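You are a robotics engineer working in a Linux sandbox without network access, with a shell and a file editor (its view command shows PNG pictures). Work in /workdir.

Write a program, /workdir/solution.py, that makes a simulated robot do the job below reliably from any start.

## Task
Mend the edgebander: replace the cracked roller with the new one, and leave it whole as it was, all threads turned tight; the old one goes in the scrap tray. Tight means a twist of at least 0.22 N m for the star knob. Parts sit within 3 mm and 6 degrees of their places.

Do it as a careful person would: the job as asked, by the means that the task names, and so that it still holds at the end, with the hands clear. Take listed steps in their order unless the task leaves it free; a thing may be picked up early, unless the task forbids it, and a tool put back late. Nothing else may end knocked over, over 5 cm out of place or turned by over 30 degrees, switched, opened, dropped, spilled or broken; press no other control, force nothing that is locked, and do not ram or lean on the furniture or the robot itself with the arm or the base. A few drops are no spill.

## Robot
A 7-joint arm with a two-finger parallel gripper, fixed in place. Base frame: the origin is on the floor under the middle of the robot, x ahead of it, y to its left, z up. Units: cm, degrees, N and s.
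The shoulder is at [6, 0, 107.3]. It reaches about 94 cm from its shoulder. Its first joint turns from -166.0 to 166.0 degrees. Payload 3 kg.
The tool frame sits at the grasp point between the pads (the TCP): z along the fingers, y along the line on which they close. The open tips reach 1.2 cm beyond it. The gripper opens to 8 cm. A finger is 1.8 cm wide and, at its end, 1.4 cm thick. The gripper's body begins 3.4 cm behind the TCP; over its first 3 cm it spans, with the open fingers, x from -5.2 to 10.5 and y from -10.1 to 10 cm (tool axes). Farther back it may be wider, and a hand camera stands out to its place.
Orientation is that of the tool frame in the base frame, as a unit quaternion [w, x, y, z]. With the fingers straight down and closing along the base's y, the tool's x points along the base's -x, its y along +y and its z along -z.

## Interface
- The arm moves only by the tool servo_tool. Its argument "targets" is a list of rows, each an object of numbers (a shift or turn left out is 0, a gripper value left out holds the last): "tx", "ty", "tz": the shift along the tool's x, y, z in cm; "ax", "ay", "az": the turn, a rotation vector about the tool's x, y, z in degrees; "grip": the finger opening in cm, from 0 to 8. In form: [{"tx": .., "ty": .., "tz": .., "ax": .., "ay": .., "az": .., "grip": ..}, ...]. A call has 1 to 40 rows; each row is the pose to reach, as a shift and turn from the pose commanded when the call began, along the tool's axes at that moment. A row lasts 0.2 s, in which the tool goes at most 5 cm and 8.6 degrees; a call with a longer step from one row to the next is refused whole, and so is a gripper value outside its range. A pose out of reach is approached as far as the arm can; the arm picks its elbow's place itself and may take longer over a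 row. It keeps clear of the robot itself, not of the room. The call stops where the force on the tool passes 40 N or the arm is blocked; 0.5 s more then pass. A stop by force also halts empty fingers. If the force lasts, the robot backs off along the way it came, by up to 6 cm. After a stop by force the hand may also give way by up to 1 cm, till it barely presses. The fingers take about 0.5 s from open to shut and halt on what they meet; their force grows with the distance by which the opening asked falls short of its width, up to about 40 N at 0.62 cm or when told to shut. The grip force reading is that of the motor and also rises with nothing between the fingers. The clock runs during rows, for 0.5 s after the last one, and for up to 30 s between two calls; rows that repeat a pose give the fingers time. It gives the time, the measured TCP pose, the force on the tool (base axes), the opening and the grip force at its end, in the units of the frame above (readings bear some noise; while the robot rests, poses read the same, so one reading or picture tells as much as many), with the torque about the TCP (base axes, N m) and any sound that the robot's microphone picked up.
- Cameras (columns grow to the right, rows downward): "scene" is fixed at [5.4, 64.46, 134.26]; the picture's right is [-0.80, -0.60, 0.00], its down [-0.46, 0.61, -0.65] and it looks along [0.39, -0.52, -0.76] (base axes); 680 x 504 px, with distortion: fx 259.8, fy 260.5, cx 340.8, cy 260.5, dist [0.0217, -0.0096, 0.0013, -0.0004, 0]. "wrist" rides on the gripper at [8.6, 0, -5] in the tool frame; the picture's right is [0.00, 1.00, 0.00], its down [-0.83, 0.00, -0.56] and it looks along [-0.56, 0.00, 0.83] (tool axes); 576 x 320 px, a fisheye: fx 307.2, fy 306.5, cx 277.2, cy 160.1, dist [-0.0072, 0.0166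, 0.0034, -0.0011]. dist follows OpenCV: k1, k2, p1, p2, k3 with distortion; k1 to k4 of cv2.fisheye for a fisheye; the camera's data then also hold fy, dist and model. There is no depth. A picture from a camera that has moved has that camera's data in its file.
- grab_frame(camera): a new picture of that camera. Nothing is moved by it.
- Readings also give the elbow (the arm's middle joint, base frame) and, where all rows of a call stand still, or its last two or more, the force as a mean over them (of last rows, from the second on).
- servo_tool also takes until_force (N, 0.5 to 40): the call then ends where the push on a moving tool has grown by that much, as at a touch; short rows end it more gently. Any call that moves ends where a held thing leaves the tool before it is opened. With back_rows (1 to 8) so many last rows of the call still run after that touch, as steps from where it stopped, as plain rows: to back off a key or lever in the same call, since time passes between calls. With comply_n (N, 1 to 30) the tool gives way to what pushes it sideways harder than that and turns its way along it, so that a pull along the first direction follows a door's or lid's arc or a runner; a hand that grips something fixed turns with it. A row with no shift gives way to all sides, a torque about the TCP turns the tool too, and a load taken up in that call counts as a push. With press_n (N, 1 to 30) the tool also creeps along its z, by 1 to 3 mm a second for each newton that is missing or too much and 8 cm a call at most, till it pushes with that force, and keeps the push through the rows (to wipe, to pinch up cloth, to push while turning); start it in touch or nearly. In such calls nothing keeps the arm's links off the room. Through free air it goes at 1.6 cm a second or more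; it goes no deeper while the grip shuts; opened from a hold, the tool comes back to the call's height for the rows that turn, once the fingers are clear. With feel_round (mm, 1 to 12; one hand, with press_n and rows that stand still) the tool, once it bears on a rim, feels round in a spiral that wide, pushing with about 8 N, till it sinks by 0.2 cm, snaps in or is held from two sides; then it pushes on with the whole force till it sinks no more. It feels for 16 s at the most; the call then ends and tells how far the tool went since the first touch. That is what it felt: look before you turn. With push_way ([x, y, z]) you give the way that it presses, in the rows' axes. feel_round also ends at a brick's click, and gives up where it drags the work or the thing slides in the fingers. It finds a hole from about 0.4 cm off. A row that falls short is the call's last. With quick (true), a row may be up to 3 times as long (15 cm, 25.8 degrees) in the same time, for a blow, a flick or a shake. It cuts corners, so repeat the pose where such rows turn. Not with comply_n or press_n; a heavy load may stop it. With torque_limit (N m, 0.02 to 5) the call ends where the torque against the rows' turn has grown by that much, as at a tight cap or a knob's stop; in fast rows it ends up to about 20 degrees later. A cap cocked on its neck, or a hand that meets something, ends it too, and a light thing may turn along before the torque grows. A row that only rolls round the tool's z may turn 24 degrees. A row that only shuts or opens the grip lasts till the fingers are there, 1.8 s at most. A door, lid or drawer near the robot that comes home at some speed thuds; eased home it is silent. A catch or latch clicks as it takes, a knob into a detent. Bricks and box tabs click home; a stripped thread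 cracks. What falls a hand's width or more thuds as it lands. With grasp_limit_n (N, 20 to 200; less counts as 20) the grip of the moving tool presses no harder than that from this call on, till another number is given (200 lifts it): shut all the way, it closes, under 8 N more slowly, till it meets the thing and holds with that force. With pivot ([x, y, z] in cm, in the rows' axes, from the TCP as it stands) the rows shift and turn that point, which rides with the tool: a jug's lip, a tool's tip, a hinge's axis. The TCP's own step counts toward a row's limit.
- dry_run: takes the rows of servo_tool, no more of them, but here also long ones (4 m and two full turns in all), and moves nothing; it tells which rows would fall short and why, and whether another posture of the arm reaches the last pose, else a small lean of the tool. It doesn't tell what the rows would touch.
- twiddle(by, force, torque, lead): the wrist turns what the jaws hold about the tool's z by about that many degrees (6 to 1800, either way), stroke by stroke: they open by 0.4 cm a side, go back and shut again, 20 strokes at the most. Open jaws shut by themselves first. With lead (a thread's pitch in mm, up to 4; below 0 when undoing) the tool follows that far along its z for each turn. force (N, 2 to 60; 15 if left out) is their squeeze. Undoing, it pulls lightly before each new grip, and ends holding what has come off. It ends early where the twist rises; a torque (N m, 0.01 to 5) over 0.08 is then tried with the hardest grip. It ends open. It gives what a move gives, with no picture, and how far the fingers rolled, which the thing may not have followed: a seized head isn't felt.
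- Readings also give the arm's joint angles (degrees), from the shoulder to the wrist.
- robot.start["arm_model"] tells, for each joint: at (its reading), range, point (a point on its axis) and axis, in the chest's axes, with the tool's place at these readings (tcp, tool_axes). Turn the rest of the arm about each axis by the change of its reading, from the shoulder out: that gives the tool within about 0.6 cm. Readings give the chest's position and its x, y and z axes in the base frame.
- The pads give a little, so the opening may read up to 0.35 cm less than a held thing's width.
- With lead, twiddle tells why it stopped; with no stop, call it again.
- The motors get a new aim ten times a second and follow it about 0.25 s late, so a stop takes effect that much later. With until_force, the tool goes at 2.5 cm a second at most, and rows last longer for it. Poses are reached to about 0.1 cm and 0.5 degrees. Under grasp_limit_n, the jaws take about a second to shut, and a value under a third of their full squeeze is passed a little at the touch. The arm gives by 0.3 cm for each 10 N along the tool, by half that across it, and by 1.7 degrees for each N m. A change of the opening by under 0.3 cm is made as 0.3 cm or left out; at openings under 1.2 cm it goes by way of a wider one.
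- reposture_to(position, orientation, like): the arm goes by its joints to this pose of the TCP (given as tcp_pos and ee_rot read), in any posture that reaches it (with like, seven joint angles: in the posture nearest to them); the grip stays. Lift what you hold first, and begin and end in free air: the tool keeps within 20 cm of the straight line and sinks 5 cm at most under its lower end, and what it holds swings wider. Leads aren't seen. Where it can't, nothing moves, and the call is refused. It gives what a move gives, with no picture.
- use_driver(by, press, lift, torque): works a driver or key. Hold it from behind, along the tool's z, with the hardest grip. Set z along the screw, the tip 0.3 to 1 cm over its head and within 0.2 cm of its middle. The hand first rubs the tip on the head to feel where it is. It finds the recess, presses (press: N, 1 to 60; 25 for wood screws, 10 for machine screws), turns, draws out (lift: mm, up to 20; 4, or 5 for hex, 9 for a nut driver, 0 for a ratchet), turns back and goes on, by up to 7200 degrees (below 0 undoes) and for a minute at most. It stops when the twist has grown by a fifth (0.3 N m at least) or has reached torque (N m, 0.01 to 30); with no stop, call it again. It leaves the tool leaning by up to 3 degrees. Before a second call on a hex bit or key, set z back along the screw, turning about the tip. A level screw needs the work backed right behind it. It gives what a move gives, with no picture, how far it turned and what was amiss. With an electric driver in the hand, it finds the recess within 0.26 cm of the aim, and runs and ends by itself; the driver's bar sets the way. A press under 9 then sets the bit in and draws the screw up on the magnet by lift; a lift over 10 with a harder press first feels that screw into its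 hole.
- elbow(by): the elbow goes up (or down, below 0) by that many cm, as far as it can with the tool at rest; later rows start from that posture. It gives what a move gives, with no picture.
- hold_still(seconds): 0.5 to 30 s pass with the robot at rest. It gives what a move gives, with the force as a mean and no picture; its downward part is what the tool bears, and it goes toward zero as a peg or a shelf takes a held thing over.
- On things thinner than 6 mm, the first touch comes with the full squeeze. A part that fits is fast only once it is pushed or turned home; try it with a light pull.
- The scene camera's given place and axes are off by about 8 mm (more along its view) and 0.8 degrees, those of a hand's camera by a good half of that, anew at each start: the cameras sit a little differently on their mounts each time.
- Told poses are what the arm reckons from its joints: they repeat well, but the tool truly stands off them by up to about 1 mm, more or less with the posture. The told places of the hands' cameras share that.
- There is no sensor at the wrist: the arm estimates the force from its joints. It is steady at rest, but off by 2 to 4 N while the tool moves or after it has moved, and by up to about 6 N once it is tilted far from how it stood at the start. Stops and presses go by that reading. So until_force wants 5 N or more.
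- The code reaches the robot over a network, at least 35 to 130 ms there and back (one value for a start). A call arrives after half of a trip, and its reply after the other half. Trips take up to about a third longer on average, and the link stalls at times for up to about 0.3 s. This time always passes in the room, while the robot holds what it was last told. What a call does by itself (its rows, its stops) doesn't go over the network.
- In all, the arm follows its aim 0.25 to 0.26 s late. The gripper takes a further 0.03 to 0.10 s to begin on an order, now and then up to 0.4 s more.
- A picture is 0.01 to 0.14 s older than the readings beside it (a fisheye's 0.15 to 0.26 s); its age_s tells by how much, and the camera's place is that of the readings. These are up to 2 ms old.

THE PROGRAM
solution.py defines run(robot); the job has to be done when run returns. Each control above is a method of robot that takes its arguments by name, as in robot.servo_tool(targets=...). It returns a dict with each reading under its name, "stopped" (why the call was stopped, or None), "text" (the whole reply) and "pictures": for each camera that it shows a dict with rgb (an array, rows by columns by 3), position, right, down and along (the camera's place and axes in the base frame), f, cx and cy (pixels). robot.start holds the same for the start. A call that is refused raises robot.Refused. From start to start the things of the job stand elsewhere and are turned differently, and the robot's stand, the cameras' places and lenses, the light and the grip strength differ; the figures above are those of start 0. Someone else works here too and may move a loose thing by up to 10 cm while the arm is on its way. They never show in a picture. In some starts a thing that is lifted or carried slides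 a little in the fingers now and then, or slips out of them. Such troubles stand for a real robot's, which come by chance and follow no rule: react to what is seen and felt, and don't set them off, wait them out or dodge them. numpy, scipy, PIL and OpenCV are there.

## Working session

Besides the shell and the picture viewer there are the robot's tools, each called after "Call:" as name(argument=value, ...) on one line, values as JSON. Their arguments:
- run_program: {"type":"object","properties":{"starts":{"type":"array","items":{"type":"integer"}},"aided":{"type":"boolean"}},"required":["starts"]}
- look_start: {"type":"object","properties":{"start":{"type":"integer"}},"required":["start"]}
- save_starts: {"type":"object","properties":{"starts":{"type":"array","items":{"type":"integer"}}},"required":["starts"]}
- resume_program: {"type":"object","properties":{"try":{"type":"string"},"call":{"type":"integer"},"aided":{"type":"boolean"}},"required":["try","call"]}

Start 0 reads:
time_s: 0.0
tcp_pos: [38.31, 13.25, 110.37]
ee_rot: [-0.001, -0.001, 1.0, 0.0]
ft_force: [0.0, 0.0, 0.0]
ft_torque: [0.0, 0.0, 0.0]
opening: 7.99
finger_force: 0.1
joint angles: [23.5, -37.4, -1.1, 148.8, -0.6, 68.6, 22.8]
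elbow: [-5.48, -5.21, 137.4]
chest position: [0.0, -0.02, 107.31]
chest axes: [[1.0, 0.0004, 0.0], [-0.0004, 1.0, 0.0], [0.0, 0.0, 1.0]]
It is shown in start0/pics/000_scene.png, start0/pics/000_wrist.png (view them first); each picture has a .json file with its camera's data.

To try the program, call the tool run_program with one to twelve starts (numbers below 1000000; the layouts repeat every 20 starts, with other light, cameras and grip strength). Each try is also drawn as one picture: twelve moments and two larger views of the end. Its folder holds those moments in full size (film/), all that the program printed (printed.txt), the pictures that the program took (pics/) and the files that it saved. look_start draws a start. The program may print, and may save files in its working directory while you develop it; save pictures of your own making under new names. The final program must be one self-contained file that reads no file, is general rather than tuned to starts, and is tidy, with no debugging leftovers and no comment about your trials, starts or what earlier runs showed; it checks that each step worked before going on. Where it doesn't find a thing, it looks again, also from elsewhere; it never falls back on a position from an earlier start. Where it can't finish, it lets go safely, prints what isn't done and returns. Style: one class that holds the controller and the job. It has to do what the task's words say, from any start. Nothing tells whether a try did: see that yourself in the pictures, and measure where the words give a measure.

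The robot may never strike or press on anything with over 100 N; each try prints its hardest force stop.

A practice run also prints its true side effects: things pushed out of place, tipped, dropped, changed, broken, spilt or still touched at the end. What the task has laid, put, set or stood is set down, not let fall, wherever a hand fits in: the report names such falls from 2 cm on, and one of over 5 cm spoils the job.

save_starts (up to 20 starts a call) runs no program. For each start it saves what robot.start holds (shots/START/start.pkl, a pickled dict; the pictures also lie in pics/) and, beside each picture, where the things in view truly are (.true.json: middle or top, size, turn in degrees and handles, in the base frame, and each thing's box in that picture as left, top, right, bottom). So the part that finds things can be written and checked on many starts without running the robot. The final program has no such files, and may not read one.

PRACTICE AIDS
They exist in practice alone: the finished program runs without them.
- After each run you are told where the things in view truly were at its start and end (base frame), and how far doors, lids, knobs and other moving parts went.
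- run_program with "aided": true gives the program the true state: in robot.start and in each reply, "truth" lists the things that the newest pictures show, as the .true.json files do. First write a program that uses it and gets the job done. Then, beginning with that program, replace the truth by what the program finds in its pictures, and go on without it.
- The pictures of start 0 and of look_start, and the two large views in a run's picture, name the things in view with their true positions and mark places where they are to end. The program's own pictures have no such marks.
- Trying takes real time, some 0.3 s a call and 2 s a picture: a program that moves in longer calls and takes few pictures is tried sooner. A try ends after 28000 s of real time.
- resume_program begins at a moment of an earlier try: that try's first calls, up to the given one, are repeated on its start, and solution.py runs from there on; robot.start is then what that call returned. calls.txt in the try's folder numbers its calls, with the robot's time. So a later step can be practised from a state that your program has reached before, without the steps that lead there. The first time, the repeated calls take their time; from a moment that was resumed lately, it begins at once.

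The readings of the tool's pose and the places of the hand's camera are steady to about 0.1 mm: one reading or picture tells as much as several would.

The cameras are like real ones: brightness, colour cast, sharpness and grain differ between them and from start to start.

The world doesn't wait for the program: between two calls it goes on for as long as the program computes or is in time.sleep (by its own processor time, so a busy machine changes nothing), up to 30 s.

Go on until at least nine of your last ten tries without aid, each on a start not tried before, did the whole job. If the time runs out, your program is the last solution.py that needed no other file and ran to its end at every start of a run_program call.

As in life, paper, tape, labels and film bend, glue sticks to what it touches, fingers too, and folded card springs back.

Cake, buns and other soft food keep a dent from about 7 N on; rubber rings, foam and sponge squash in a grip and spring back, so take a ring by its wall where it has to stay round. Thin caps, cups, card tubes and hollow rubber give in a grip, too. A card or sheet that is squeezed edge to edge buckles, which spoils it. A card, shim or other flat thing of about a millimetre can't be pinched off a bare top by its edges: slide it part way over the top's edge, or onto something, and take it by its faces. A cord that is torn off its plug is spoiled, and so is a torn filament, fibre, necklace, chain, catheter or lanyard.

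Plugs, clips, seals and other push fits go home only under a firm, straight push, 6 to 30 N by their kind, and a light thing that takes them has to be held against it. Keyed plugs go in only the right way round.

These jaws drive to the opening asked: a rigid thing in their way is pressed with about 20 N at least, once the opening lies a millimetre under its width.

```bash
cd /workdir; ls -laR . | head -50; cat start0/pics/*.json; nproc; free -g; python3 -c "import sys, cv2, scipy, numpy; print(sys.version, cv2.__version__, scipy.__version__, numpy.__version__)"
```

```text
.:
total 16
drwxr-xr-x  4 agent agent 4096 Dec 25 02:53 .
drwxr-xr-x 22 root  root  4096 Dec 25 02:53 ..
drwxr-xr-x  2 agent agent 4096 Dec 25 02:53 pics
drwxr-xr-x  3 agent agent 4096 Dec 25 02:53 start0

./pics:
total 8
drwxr-xr-x 2 agent agent 4096 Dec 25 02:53 .
drwxr-xr-x 4 agent agent 4096 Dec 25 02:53 ..

./start0:
total 12
drwxr-xr-x 3 agent agent 4096 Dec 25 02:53 .
drwxr-xr-x 4 agent agent 4096 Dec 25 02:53 ..
drwxr-xr-x 2 agent agent 4096 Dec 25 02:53 pics

./start0/pics:
total 784
drwxr-xr-x 2 agent agent   4096 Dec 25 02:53 .
drwxr-xr-x 3 agent agent   4096 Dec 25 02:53 ..
-rw-r--r-- 1 agent agent    274 Jan  1  1970 000_scene.json
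-rw-r--r-- 1 agent agent 487103 Jan  1  1970 000_scene.png
-rw-r--r-- 1 agent agent    270 Jan  1  1970 000_wrist.json
-rw-r--r-- 1 agent agent 295333 Jan  1  1970 000_wrist.png
{"position": [5.4, 64.46, 134.26], "right": [-0.8016, -0.5979, 0.0], "down": [-0.4567, 0.6123, -0.6453], "along": [0.3858, -0.5173, -0.7639], "f": 259.8, "cx": 340.8, "cy": 260.5, "fy": 260.5, "dist": [0.0217, -0.0096, 0.0013, -0.0004, 0], "model": "radial", "age_s": 0.087}{"position": [29.71, 13.19, 115.59], "right": [-0.0032, 1.0, 0.0023], "down": [0.8278, 0.0013, 0.5611], "along": [0.5611, 0.0037, -0.8278], "f": 307.2, "cx": 277.2, "cy": 160.1, "fy": 306.5, "dist": [-0.0072, 0.0166, 0.0034, -0.0011], "model": "fisheye", "age_s": 0.189}2
               total        used        free      shared  buff/cache   available
Mem:               3           0           3           0           0           3
Swap:              0           0           0
3.13.15 (main, Aug  5 2026, 12:25:43) [GCC 15.3.0] 4.12.0 1.16.1 2.3.5
```

View /workdir/start0/pics/000_scene.png

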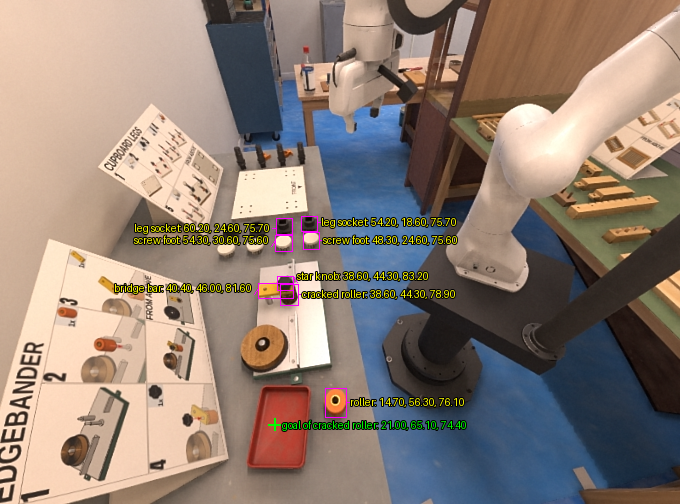

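View /workdir/start0/pics/000_wrist.png

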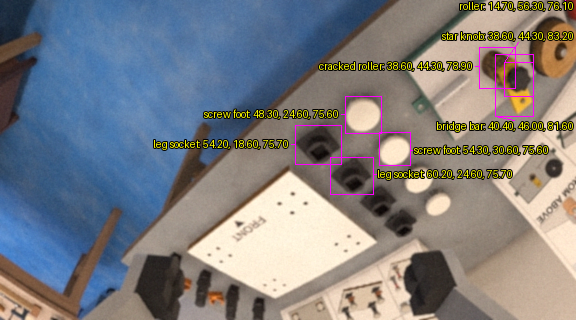

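Call:
save_starts(starts=[0,1,2,3,4,5,6,7,8,9,10,11,12,13,14,15,16,17,18,19])

```text
shots/0: start.pkl, pics/000_scene.true.json, pics/000_wrist.true.json
shots/1: start.pkl, pics/000_scene.true.json, pics/000_wrist.true.json
shots/2: start.pkl, pics/000_scene.true.json, pics/000_wrist.true.json
shots/3: start.pkl, pics/000_scene.true.json, pics/000_wrist.true.json
shots/4: start.pkl, pics/000_scene.true.json, pics/000_wrist.true.json
shots/5: start.pkl, pics/000_scene.true.json, pics/000_wrist.true.json
shots/6: start.pkl, pics/000_scene.true.json, pics/000_wrist.true.json
shots/7: start.pkl, pics/000_scene.true.json, pics/000_wrist.true.json
shots/8: start.pkl, pics/000_scene.true.json, pics/000_wrist.true.json
shots/9: start.pkl, pics/000_scene.true.json, pics/000_wrist.true.json
shots/10: start.pkl, pics/000_scene.true.json, pics/000_wrist.true.json
shots/11: start.pkl, pics/000_scene.true.json, pics/000_wrist.true.json
shots/12: start.pkl, pics/000_scene.true.json, pics/000_wrist.true.json
shots/13: start.pkl, pics/000_scene.true.json, pics/000_wrist.true.json
shots/14: start.pkl, pics/000_scene.true.json, pics/000_wrist.true.json
shots/15: start.pkl, pics/000_scene.true.json, pics/000_wrist.true.json
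shots/16: start.pkl, pics/000_scene.true.json, pics/000_wrist.true.json
shots/17: start.pkl, pics/000_scene.true.json, pics/000_wrist.true.json
shots/18: start.pkl, pics/000_scene.true.json, pics/000_wrist.true.json
shots/19: start.pkl, pics/000_scene.true.json, pics/000_wrist.true.json
```

Call:
look_start(start=1)

```text
time_s: 0.0
tcp_pos: [38.52, 23.56, 111.87]
ee_rot: [0.0, 0.0, 1.0, 0.0]
ft_force: [0.0, 0.0, 0.0]
ft_torque: [0.0, 0.0, 0.0]
opening: 7.99
finger_force: 0.0
joint angles: [34.5, -27.7, 1.2, 139.4, 0.6, 68.3, 35.4]
elbow: [-0.18, -3.99, 139.09]
chest position: [0.0, 0.0, 107.3]
chest axes: [[1.0, 0.0004, 0.0], [-0.0004, 1.0, 0.0], [0.0, 0.0, 1.0]]
pictures: runs/002_start1/pics/000_scene.png, runs/002_start1/pics/000_wrist.png
```

```bash
cd /workdir; ls shots/0/pics; cat shots/0/pics/000_scene.true.json; echo; python3 -c "
import pickle
s=pickle.load(open('shots/0/start.pkl','rb'))
for k,v in s.items():
    if k=='pictures':
        for c,p in v.items(): print(c,{a:(b if a!='rgb' else b.shape) for a,b in p.items()})
    else: print(k,v)
"
```

```text
000_scene.json
000_scene.png
000_scene.true.json
000_wrist.json
000_wrist.png
000_wrist.true.json
{"time_s": 0.0, "things": [{"name": "roller", "centre": [14.7, 56.3, 76.1], "size": [4.2, 4.2, 4.2], "yaw": -36.0, "tilt": 0, "foot_top_z": [74.0, 78.2], "box": [325, 388, 346, 417]}, {"name": "bridge bar", "centre": [40.4, 46.0, 81.6], "size": [3.2, 8.2, 1.0], "yaw": -45.0, "tilt": 0, "foot_top_z": [81.1, 82.1], "box": [258, 283, 293, 298]}, {"name": "star knob", "centre": [38.6, 44.3, 83.2], "size": [3.6, 3.1, 2.3], "yaw": -45.0, "tilt": 0, "foot_top_z": [82.1, 84.4], "box": [277, 276, 293, 290]}, {"name": "cracked roller", "centre": [38.6, 44.3, 78.9], "size": [4.2, 4.2, 4.2], "yaw": -45.0, "tilt": 0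, "foot_top_z": [76.8, 81.0], "box": [280, 284, 298, 305]}, {"name": "scrap", "top": [21.0, 65.1, 74.4], "size": [12.4, 9.4], "yaw": 125.0}, {"name": "screw foot", "centre": [48.3, 24.6, 75.6], "size": [5.0, 5.0, 3.2], "yaw": -45.0, "tilt": 0, "foot_top_z": [74.0, 77.2], "box": [303, 232, 319, 249]}, {"name": "leg socket", "centre": [54.2, 18.6, 75.7], "size": [5.2, 5.2, 3.5], "yaw": -51.0, "tilt": 0, "foot_top_z": [74.0, 77.5], "box": [301, 216, 317, 231]}, {"name": "screw foot", "centre": [54.3, 30.6, 75.6], "size": [5.0, 5.0, 3.2], "yaw": -45.0, "tilt": 0, "foot_top_z": [74.0, 77.2], "box": [275, 235, 292, 251]}, {"name": "leg socket", "centre": [60.2, 24.6, 75.7], "size": [5.2, 5.2, 3.5], "yaw": -47.0, "tilt": 0, "foot_top_z": [74.0, 77.5], "box": [276, 218, 292, 234]}]}
stopped None
text time_s: 0.0
tcp_pos: [38.31, 13.25, 110.37]
ee_rot: [-0.001, -0.001, 1.0, 0.0]
ft_force: [0.0, 0.0, 0.0]
ft_torque: [0.0, 0.0, 0.0]
opening: 7.99
finger_force: 0.1
joint angles: [23.5, -37.4, -1.1, 148.8, -0.6, 68.6, 22.8]
elbow: [-5.48, -5.21, 137.4]
chest position: [0.0, -0.02, 107.31]
chest axes: [[1.0, 0.0004, 0.0], [-0.0004, 1.0, 0.0], [0.0, 0.0, 1.0]]
time_s 0.0
tcp_pos [38.31, 13.25, 110.37]
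ee_rot [-0.001, -0.001, 1.0, 0.0]
ft_force [0.0, 0.0, 0.0]
ft_torque [0.0, 0.0, 0.0]
opening 7.99
finger_force 0.1
joint angles [23.5, -37.4, -1.1, 148.8, -0.6, 68.6, 22.8]
elbow [-5.48, -5.21, 137.4]
chest position [0.0, -0.02, 107.31]
chest axes [[1.0, 0.0004, 0.0], [-0.0004, 1.0, 0.0], [0.0, 0.0, 1.0]]
scene {'position': array([  5.4 ,  64.46, 134.26]), 'right': array([-0.8016, -0.5979,  0.    ]), 'down': array([-0.4567,  0.6123, -0.6453]), 'along': array([ 0.3858, -0.5173, -0.7639]), 'f': 259.8, 'cx': 340.8, 'cy': 260.5, 'fy': 260.5, 'dist': array([ 0.0217, -0.0096,  0.0013, -0.0004,  0.    ]), 'model': 'radial', 'age_s': 0.087, 'rgb': (504, 680, 3)}
wrist {'position': array([ 29.71,  13.19, 115.59]), 'right': array([-0.0032,  1.    ,  0.0023]), 'down': array([0.8278, 0.0013, 0.5611]), 'along': array([ 0.5611,  0.0037, -0.8278]), 'f': 307.2, 'cx': 277.2, 'cy': 160.1, 'fy': 306.5, 'dist': array([-0.0072,  0.0166,  0.0034, -0.0011]), 'model': 'fisheye', 'age_s': 0.189, 'rgb': (320, 576, 3)}
arm_model {'at': [23.5, -37.35, -1.08, 148.77, -0.63, 68.65, 22.79], 'range': [[-164.0, 164.0], [-99.0, 99.0], [-164.0, 164.0], [6.0, 174.0], [-164.0, 164.0], [-33.0, 179.0], [-209.0, 119.0]], 'point': [[6.0, 0.0, 0.0], [6.0, 0.0, 0.0], [-11.58, -7.64, 25.12], [-5.51, -5.17, 30.12], [30.24, 9.82, 23.78], [30.24, 9.82, 23.78], [38.33, 13.24, 13.07]], 'axis': [[0.0, 0.0, 1.0], [-0.3987, 0.9171, 0.0], [-0.5564, -0.2419, 0.7949], [-0.3849, 0.9229, 0.0114], [0.8576, 0.3622, -0.3652], [-0.3887, 0.9214, 0.0012], [-0.0015, 0.0006, -1.0]], 'slides': [False, False, False, False, False, False, False], 'tcp': [38.32, 13.25, 3.07], 'tool_axes': [[-1.0, -0.0014, 0.0015], [-0.0014, 1.0, 0.0006], [-0.0015, 0.0006, -1.0]]}
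```

View /workdir/runs/002_start1/pics/000_scene.png

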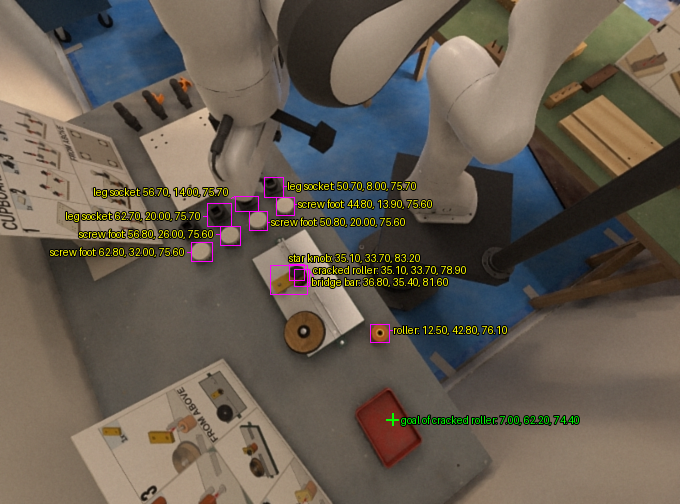

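```bash
cd /workdir; python3 -c "
import pickle, json, numpy as np, cv2
ims=[];ws=[]
for i in range(20):
    s=pickle.load(open(f'shots/{i}/start.pkl','rb'))
    t=json.load(open(f'shots/{i}/pics/000_scene.true.json'))['things']
    t2=json.load(open(f'shots/{i}/pics/000_wrist.true.json'))['things']
    sc=s['pictures']['scene']; w=s['pictures']['wrist']
    print(i, s['tcp_pos'], s['ee_rot'], s['joint angles'], s['chest position'], 'cam',sc['position'], sc['f'], sc['rgb'].shape, w['f'], w['rgb'].shape, w['position']-np.array(s['tcp_pos']), w['along'])
    seen=set()
    for x in t+t2:
        if x['name'] in ('screw foot','leg socket') or x['name'] in seen: continue
        seen.add(x['name'])
        print('    ',x['name'],x.get('centre',x.get('top')),x['size'],x['yaw'])
    ims.append(sc['rgb']); ws.append(w['rgb'])
for k in range(5):
    m=np.vstack([np.hstack(ims[k*4:k*4+2]),np.hstack(ims[k*4+2:k*4+4])])
    cv2.imwrite(f'pics/scenes{k}.png',m[:,:,::-1])
m=np.vstack([np.hstack(ws[k*4:k*4+4]) for k in range(5)])
cv2.imwrite('pics/wrists.png',m[:,:,::-1])
"
```

```text
0 [38.31, 13.25, 110.37] [-0.001, -0.001, 1.0, 0.0] [23.5, -37.4, -1.1, 148.8, -0.6, 68.6, 22.8] [0.0, -0.02, 107.31] cam [  5.4   64.46 134.26] 259.8 (504, 680, 3) 307.2 (320, 576, 3) [-8.6  -0.06  5.22] [ 0.5611  0.0037 -0.8278]
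     roller [14.7, 56.3, 76.1] [4.2, 4.2, 4.2] -36.0
     bridge bar [40.4, 46.0, 81.6] [3.2, 8.2, 1.0] -45.0
     star knob [38.6, 44.3, 83.2] [3.6, 3.1, 2.3] -45.0
     cracked roller [38.6, 44.3, 78.9] [4.2, 4.2, 4.2] -45.0
     scrap [21.0, 65.1, 74.4] [12.4, 9.4] 125.0
1 [38.52, 23.56, 111.87] [0.0, 0.0, 1.0, 0.0] [34.5, -27.7, 1.2, 139.4, 0.6, 68.3, 35.4] [0.0, 0.0, 107.3] cam [ 22.06  49.69 150.06] 285.4 (504, 680, 3) 307.2 (320, 576, 3) [-8.61 -0.05  5.21] [ 0.5639  0.0011 -0.8258]
     roller [12.5, 42.8, 76.1] [4.2, 4.2, 4.2] -105.0
     bridge bar [36.8, 35.4, 81.6] [3.2, 8.2, 1.0] -45.0
     star knob [35.1, 33.7, 83.2] [3.6, 3.1, 2.3] -45.0
     cracked roller [35.1, 33.7, 78.9] [4.2, 4.2, 4.2] -45.0
     scrap [7.0, 62.2, 74.4] [12.4, 9.4] -45.0
2 [36.89, 34.6, 104.68] [0.0, 0.0, 1.0, 0.0] [48.0, -12.6, 0.2, 136.6, 0.1, 56.1, 48.2] [-0.0, 0.0, 107.32] cam [  5.36  49.75 150.11] 352.9 (504, 680, 3) 307.2 (320, 576, 3) [-8.65  0.04  5.19] [ 0.5616 -0.0015 -0.8275]
     roller [26.0, 51.9, 76.1] [4.2, 4.2, 4.2] 153.0
     bridge bar [47.4, 39.0, 81.6] [3.2, 8.2, 1.0] -45.0
     star knob [45.7, 37.2, 83.2] [3.6, 3.1, 2.3] -45.0
     cracked roller [45.7, 37.2, 78.9] [4.2, 4.2, 4.2] -45.0
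     scrap [17.7, 65.8, 74.4] [12.4, 9.4] -45.0
     edgebander leaflet [59.2, 61.2, 87.3] [42.0, 19.3, 26.5] -56.0
3 [11.28, 45.91, 104.78] [0.0, -0.001, 1.0, -0.001] [73.8, -13.2, 9.3, 136.7, 2.5, 56.4, 81.4] [0.01, -0.01, 107.3] cam [ 39.5   64.78 150.17] 334.5 (504, 680, 3) 307.2 (320, 576, 3) [-8.55 -0.02  5.27] [ 0.5627  0.0013 -0.8267]
     roller [14.6, 43.3, 76.1] [4.2, 4.2, 4.2] -104.0
     bridge bar [40.4, 39.0, 81.6] [3.2, 8.2, 1.0] -45.0
     star knob [38.6, 37.2, 83.2] [3.6, 3.1, 2.3] -45.0
     cracked roller [38.6, 37.2, 78.9] [4.2, 4.2, 4.2] -45.0
     scrap [12.7, 56.7, 74.4] [12.4, 9.4] -124.0
     scrap tray [12.7, 56.7, 75.4] [13.0, 10.0, 2.8] -124.0
4 [35.82, -32.71, 109.08] [0.0, 0.001, 1.0, 0.0] [3.8, -28.2, -46.2, 135.1, -21.8, 66.8, -29.8] [0.0, 0.01, 107.28] cam [  5.35  49.04 134.84] 351.0 (504, 680, 3) 307.2 (320, 576, 3) [-8.63 -0.05  5.23] [ 5.627e-01  5.000e-04 -8.267e-01]
     roller [53.2, -29.0, 76.1] [4.2, 4.2, 4.2] 127.0
     bridge bar [35.4, -43.9, 81.6] [3.2, 8.2, 1.0] -135.0
     star knob [33.7, -42.1, 83.2] [3.6, 3.1, 2.3] -135.0
     cracked roller [33.7, -42.1, 78.9] [4.2, 4.2, 4.2] -135.0
     scrap [62.2, -14.1, 74.4] [12.4, 9.4] -135.0
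5 [36.71, 15.91, 102.27] [0.0, 0.0, 1.0, 0.0] [26.2, -33.2, 1.2, 158.2, 0.8, 54.9, 26.8] [0.01, -0.01, 107.31] cam [  5.51  49.78 134.18] 277.1 (504, 680, 3) 307.2 (320, 576, 3) [-8.62 -0.06  5.26] [ 0.5618 -0.0013 -0.8273]
     roller [24.3, 54.0, 76.1] [4.2, 4.2, 4.2] -152.0
     bridge bar [47.4, 46.0, 81.6] [3.2, 8.2, 1.0] -45.0
     star knob [45.7, 44.3, 83.2] [3.6, 3.1, 2.3] -45.0
     cracked roller [45.7, 44.3, 78.9] [4.2, 4.2, 4.2] -45.0
     scrap [15.9, 63.4, 74.4] [12.4, 9.4] 171.0
6 [-2.58, 47.37, 111.85] [0.0, 0.0, 1.0, 0.0] [51.3, -19.1, 44.4, 125.8, 14.3, 68.6, 88.8] [0.01, -0.01, 107.32] cam [ 21.89  65.23 150.05] 252.3 (504, 680, 3) 307.2 (320, 576, 3) [-8.53  0.02  5.28] [ 5.619e-01  8.000e-04 -8.273e-01]
     roller [23.1, 58.7, 76.1] [4.2, 4.2, 4.2] -168.0
     bridge bar [43.9, 42.5, 81.6] [3.2, 8.2, 1.0] -45.0
     star knob [42.1, 40.7, 83.2] [3.6, 3.1, 2.3] -45.0
     cracked roller [42.1, 40.7, 78.9] [4.2, 4.2, 4.2] -45.0
     scrap [14.1, 69.3, 74.4] [12.4, 9.4] -45.0
7 [37.0, 41.98, 102.91] [0.0, 0.0, 1.0, -0.001] [53.0, -1.7, 0.5, 127.1, 0.0, 54.7, 53.6] [-0.01, 0.0, 107.3] cam [ 40.36 -64.07 150.72] 308.9 (504, 680, 3) 307.2 (320, 576, 3) [-8.66 -0.04  5.24] [ 0.5613 -0.0013 -0.8275]
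     roller [29.4, 49.7, 76.1] [4.2, 4.2, 4.2] -14.0
     bridge bar [51.0, 35.4, 81.6] [3.2, 8.2, 1.0] -45.0
     star knob [49.2, 33.7, 83.2] [3.6, 3.1, 2.3] -45.0
     cracked roller [49.2, 33.7, 78.9] [4.2, 4.2, 4.2] -45.0
     scrap [21.2, 62.2, 74.4] [12.4, 9.4] -45.0
     edgebander leaflet [55.5, 59.0, 87.3] [42.0, 19.3, 26.5] -43.0
     scrap tray [21.2, 62.2, 75.4] [13.0, 10.0, 2.8] -45.0
8 [50.82, -1.77, 111.33] [0.0, 0.0, 1.0, 0.001] [-0.7, -18.9, -1.4, 132.6, -0.4, 66.4, -1.9] [-0.01, 0.0, 107.3] cam [  5.93 -64.6  134.78] 283.7 (504, 680, 3) 307.2 (320, 576, 3) [-8.61 -0.06  5.23] [ 0.5615 -0.0011 -0.8275]
     roller [60.2, 17.1, 76.1] [4.2, 4.2, 4.2] 44.0
     bridge bar [66.1, -11.0, 81.6] [3.2, 8.2, 1.0] -90.0
     star knob [63.6, -11.0, 83.2] [3.6, 3.1, 2.3] -90.0
     cracked roller [63.6, -11.0, 78.9] [4.2, 4.2, 4.2] -90.0
     scrap [64.0, 29.0, 74.4] [12.4, 9.4] -90.0
9 [50.22, 24.41, 110.07] [0.002, -0.001, 1.0, 0.0] [28.8, -8.6, 0.2, 124.0, -0.1, 64.4, 28.9] [-0.01, -0.01, 107.28] cam [ 22.64  65.06 150.23] 247.6 (504, 680, 3) 307.2 (320, 576, 3) [-8.69 -0.02  5.16] [ 0.5647  0.0027 -0.8253]
     roller [39.7, 58.5, 76.1] [4.2, 4.2, 4.2] -85.0
     bridge bar [54.5, 39.0, 81.6] [3.2, 8.2, 1.0] -45.0
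     star knob [52.8, 37.2, 83.2] [3.6, 3.1, 2.3] -45.0
     cracked roller [52.8, 37.2, 78.9] [4.2, 4.2, 4.2] -45.0
     scrap [24.7, 65.8, 74.4] [12.4, 9.4] -45.0
10 [47.51, 27.18, 104.87] [0.0, 0.0, 1.0, 0.0] [33.0, -7.3, 0.2, 130.5, 0.0, 56.8, 33.1] [0.02, -0.02, 107.3] cam [ 22.09  64.69 150.07] 284.6 (504, 680, 3) 307.2 (320, 576, 3) [-8.75  0.01  5.19] [ 5.620e-01  8.000e-04 -8.271e-01]
     roller [39.7, 67.9, 76.1] [4.2, 4.2, 4.2] -3.0
     bridge bar [47.4, 46.0, 81.6] [3.2, 8.2, 1.0] -45.0
     star knob [45.7, 44.3, 83.2] [3.6, 3.1, 2.3] -45.0
     cracked roller [45.7, 44.3, 78.9] [4.2, 4.2, 4.2] -45.0
     scrap [17.7, 72.8, 74.4] [12.4, 9.4] -45.0
11 [30.32, 44.94, 105.78] [0.0, 0.0, 1.0, 0.0] [59.7, -5.4, 1.8, 126.9, 0.2, 58.5, 61.4] [0.01, -0.01, 107.32] cam [  5.34  65.15 150.08] 268.0 (504, 680, 3) 307.2 (320, 576, 3) [-8.62 -0.05  5.23] [ 5.602e-01  4.000e-04 -8.284e-01]
     roller [-0.5, 56.4, 76.1] [4.2, 4.2, 4.2] 128.0
     bridge bar [33.3, 39.0, 81.6] [3.2, 8.2, 1.0] -45.0
     star knob [31.5, 37.2, 83.2] [3.6, 3.1, 2.3] -45.0
     cracked roller [31.5, 37.2, 78.9] [4.2, 4.2, 4.2] -45.0
     scrap [3.5, 65.8, 74.4] [12.4, 9.4] -45.0
     edgebander leaflet [41.2, 70.5, 87.3] [42.0, 19.3, 26.5] -62.0
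12 [7.49, 43.82, 108.29] [0.0, 0.0, 1.0, 0.0] [67.0, -20.6, 19.6, 137.4, 7.6, 62.3, 81.9] [0.01, -0.01, 107.29] cam [ 39.64  64.57 134.17] 272.5 (504, 680, 3) 307.2 (320, 576, 3) [-8.58 -0.04  5.24] [ 5.620e-01  8.000e-04 -8.271e-01]
     roller [20.5, 55.4, 76.1] [4.2, 4.2, 4.2] 50.0
     bridge bar [51.0, 42.5, 81.6] [3.2, 8.2, 1.0] -45.0
     star knob [49.2, 40.7, 83.2] [3.6, 3.1, 2.3] -45.0
     cracked roller [49.2, 40.7, 78.9] [4.2, 4.2, 4.2] -45.0
     scrap [31.6, 65.4, 74.4] [12.4, 9.4] 154.0
13 [41.13, 5.15, 106.02] [0.0, 0.0, 1.0, 0.0] [7.0, -34.1, 1.2, 153.0, 0.8, 61.1, 7.6] [-0.01, 0.01, 107.29] cam [ 21.93  64.53 150.12] 312.4 (504, 680, 3) 307.2 (320, 576, 3) [-8.54  0.    5.28] [ 0.5638  0.0017 -0.8259]
     roller [19.8, 46.5, 76.1] [4.2, 4.2, 4.2] 120.0
     bridge bar [47.4, 39.0, 81.6] [3.2, 8.2, 1.0] -45.0
     star knob [45.7, 37.2, 83.2] [3.6, 3.1, 2.3] -45.0
     cracked roller [45.7, 37.2, 78.9] [4.2, 4.2, 4.2] -45.0
     scrap [17.7, 65.8, 74.4] [12.4, 9.4] -45.0
14 [6.26, 53.6, 112.8] [0.001, -0.002, 1.0, -0.001] [73.4, -4.1, 15.9, 114.7, 1.1, 69.4, 88.6] [-0.0, 0.0, 107.29] cam [ 39.39  64.47 134.38] 283.4 (504, 680, 3) 307.2 (320, 576, 3) [-8.56  0.02  5.23] [ 0.5632  0.0021 -0.8263]
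     roller [29.6, 42.9, 76.1] [4.2, 4.2, 4.2] -10.0
     bridge bar [47.4, 24.8, 81.6] [3.2, 8.2, 1.0] -45.0
     star knob [45.7, 23.1, 83.2] [3.6, 3.1, 2.3] -45.0
     cracked roller [45.7, 23.1, 78.9] [4.2, 4.2, 4.2] -45.0
     scrap [17.7, 51.6, 74.4] [12.4, 9.4] -45.0
     scrap tray [17.7, 51.6, 75.4] [13.0, 10.0, 2.8] -45.0
15 [22.74, 38.28, 107.95] [0.0, 0.0, 1.0, 0.0] [65.9, -22.9, 0.4, 141.3, 0.2, 61.7, 66.2] [-0.0, -0.0, 107.3] cam [  5.63  64.94 150.22] 306.4 (504, 680, 3) 307.2 (320, 576, 3) [-8.59 -0.06  5.26] [ 5.619e-01  4.000e-04 -8.272e-01]
     roller [13.6, 53.7, 76.1] [4.2, 4.2, 4.2] 152.0
     bridge bar [43.9, 42.5, 81.6] [3.2, 8.2, 1.0] -45.0
     star knob [42.1, 40.7, 83.2] [3.6, 3.1, 2.3] -45.0
     cracked roller [42.1, 40.7, 78.9] [4.2, 4.2, 4.2] -45.0
     scrap [25.4, 60.8, 74.4] [12.4, 9.4] 10.0
     scrap tray [25.4, 60.8, 75.4] [13.0, 10.0, 2.8] 10.0
16 [21.55, 47.27, 112.53] [0.0, 0.0, 1.0, 0.001] [71.3, -10.7, 0.5, 122.6, 0.1, 68.0, 71.7] [-0.01, -0.01, 107.3] cam [ 39.94  64.76 150.04] 317.1 (504, 680, 3) 307.2 (320, 576, 3) [-8.66 -0.05  5.25] [ 5.632e-01  1.000e-04 -8.264e-01]
     roller [27.8, 32.5, 76.1] [4.2, 4.2, 4.2] -41.0
     bridge bar [43.9, 35.4, 81.6] [3.2, 8.2, 1.0] -45.0
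     star knob [42.1, 33.7, 83.2] [3.6, 3.1, 2.3] -45.0
     cracked roller [42.1, 33.7, 78.9] [4.2, 4.2, 4.2] -45.0
     scrap [16.5, 58.9, 74.4] [12.4, 9.4] 145.0
     scrap tray [16.5, 58.9, 75.4] [13.0, 10.0, 2.8] 145.0
     edgebander leaflet [48.3, 64.7, 87.3] [42.0, 19.3, 26.5] -57.0
17 [34.67, 30.26, 110.88] [0.0, -0.001, 1.0, 0.0] [45.3, -24.5, 1.1, 138.2, 0.5, 66.3, 46.0] [0.01, 0.01, 107.31] cam [ 40.2  -63.97 134.98] 300.0 (504, 680, 3) 307.2 (320, 576, 3) [-8.67  0.03  5.24] [ 5.626e-01  1.000e-04 -8.267e-01]
     roller [16.9, 44.4, 76.1] [4.2, 4.2, 4.2] -51.0
     bridge bar [43.9, 35.4, 81.6] [3.2, 8.2, 1.0] -45.0
     star knob [42.1, 33.7, 83.2] [3.6, 3.1, 2.3] -45.0
     cracked roller [42.1, 33.7, 78.9] [4.2, 4.2, 4.2] -45.0
     scrap [14.1, 62.2, 74.4] [12.4, 9.4] -45.0
18 [37.03, 41.99, 104.04] [0.001, 0.0, 1.0, 0.001] [53.0, -2.5, 0.6, 126.2, 0.1, 56.1, 53.5] [0.0, 0.01, 107.3] cam [ 21.8  -64.26 150.35] 332.3 (504, 680, 3) 307.2 (320, 576, 3) [-8.64 -0.03  5.25] [ 0.5619  0.0012 -0.8272]
     roller [39.1, 34.6, 76.1] [4.2, 4.2, 4.2] -54.0
     bridge bar [54.5, 39.0, 81.6] [3.2, 8.2, 1.0] -45.0
     star knob [52.8, 37.2, 83.2] [3.6, 3.1, 2.3] -45.0
     cracked roller [52.8, 37.2, 78.9] [4.2, 4.2, 4.2] -45.0
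     scrap [24.7, 65.8, 74.4] [12.4, 9.4] -45.0
     scrap tray [24.7, 65.8, 75.4] [13.0, 10.0, 2.8] -45.0
     edgebander leaflet [60.0, 68.8, 87.3] [42.0, 19.3, 26.5] -54.0
19 [-2.51, 48.43, 108.14] [-0.001, -0.001, 1.0, 0.0] [34.0, -21.6, 60.9, 127.5, 21.0, 65.0, 83.7] [-0.03, 0.02, 107.32] cam [ 39.35  64.85 134.25] 271.4 (504, 680, 3) 307.2 (320, 576, 3) [-8.66  0.02  5.28] [ 5.608e-01 -1.000e-04 -8.280e-01]
     roller [16.3, 44.8, 76.1] [4.2, 4.2, 4.2] -88.0
     bridge bar [40.4, 39.0, 81.6] [3.2, 8.2, 1.0] -45.0
     star knob [38.6, 37.2, 83.2] [3.6, 3.1, 2.3] -45.0
     cracked roller [38.6, 37.2, 78.9] [4.2, 4.2, 4.2] -45.0
     scrap [20.9, 58.3, 74.4] [12.4, 9.4] -172.0
     scrap tray [20.9, 58.3, 75.4] [13.0, 10.0, 2.8] -172.0
```

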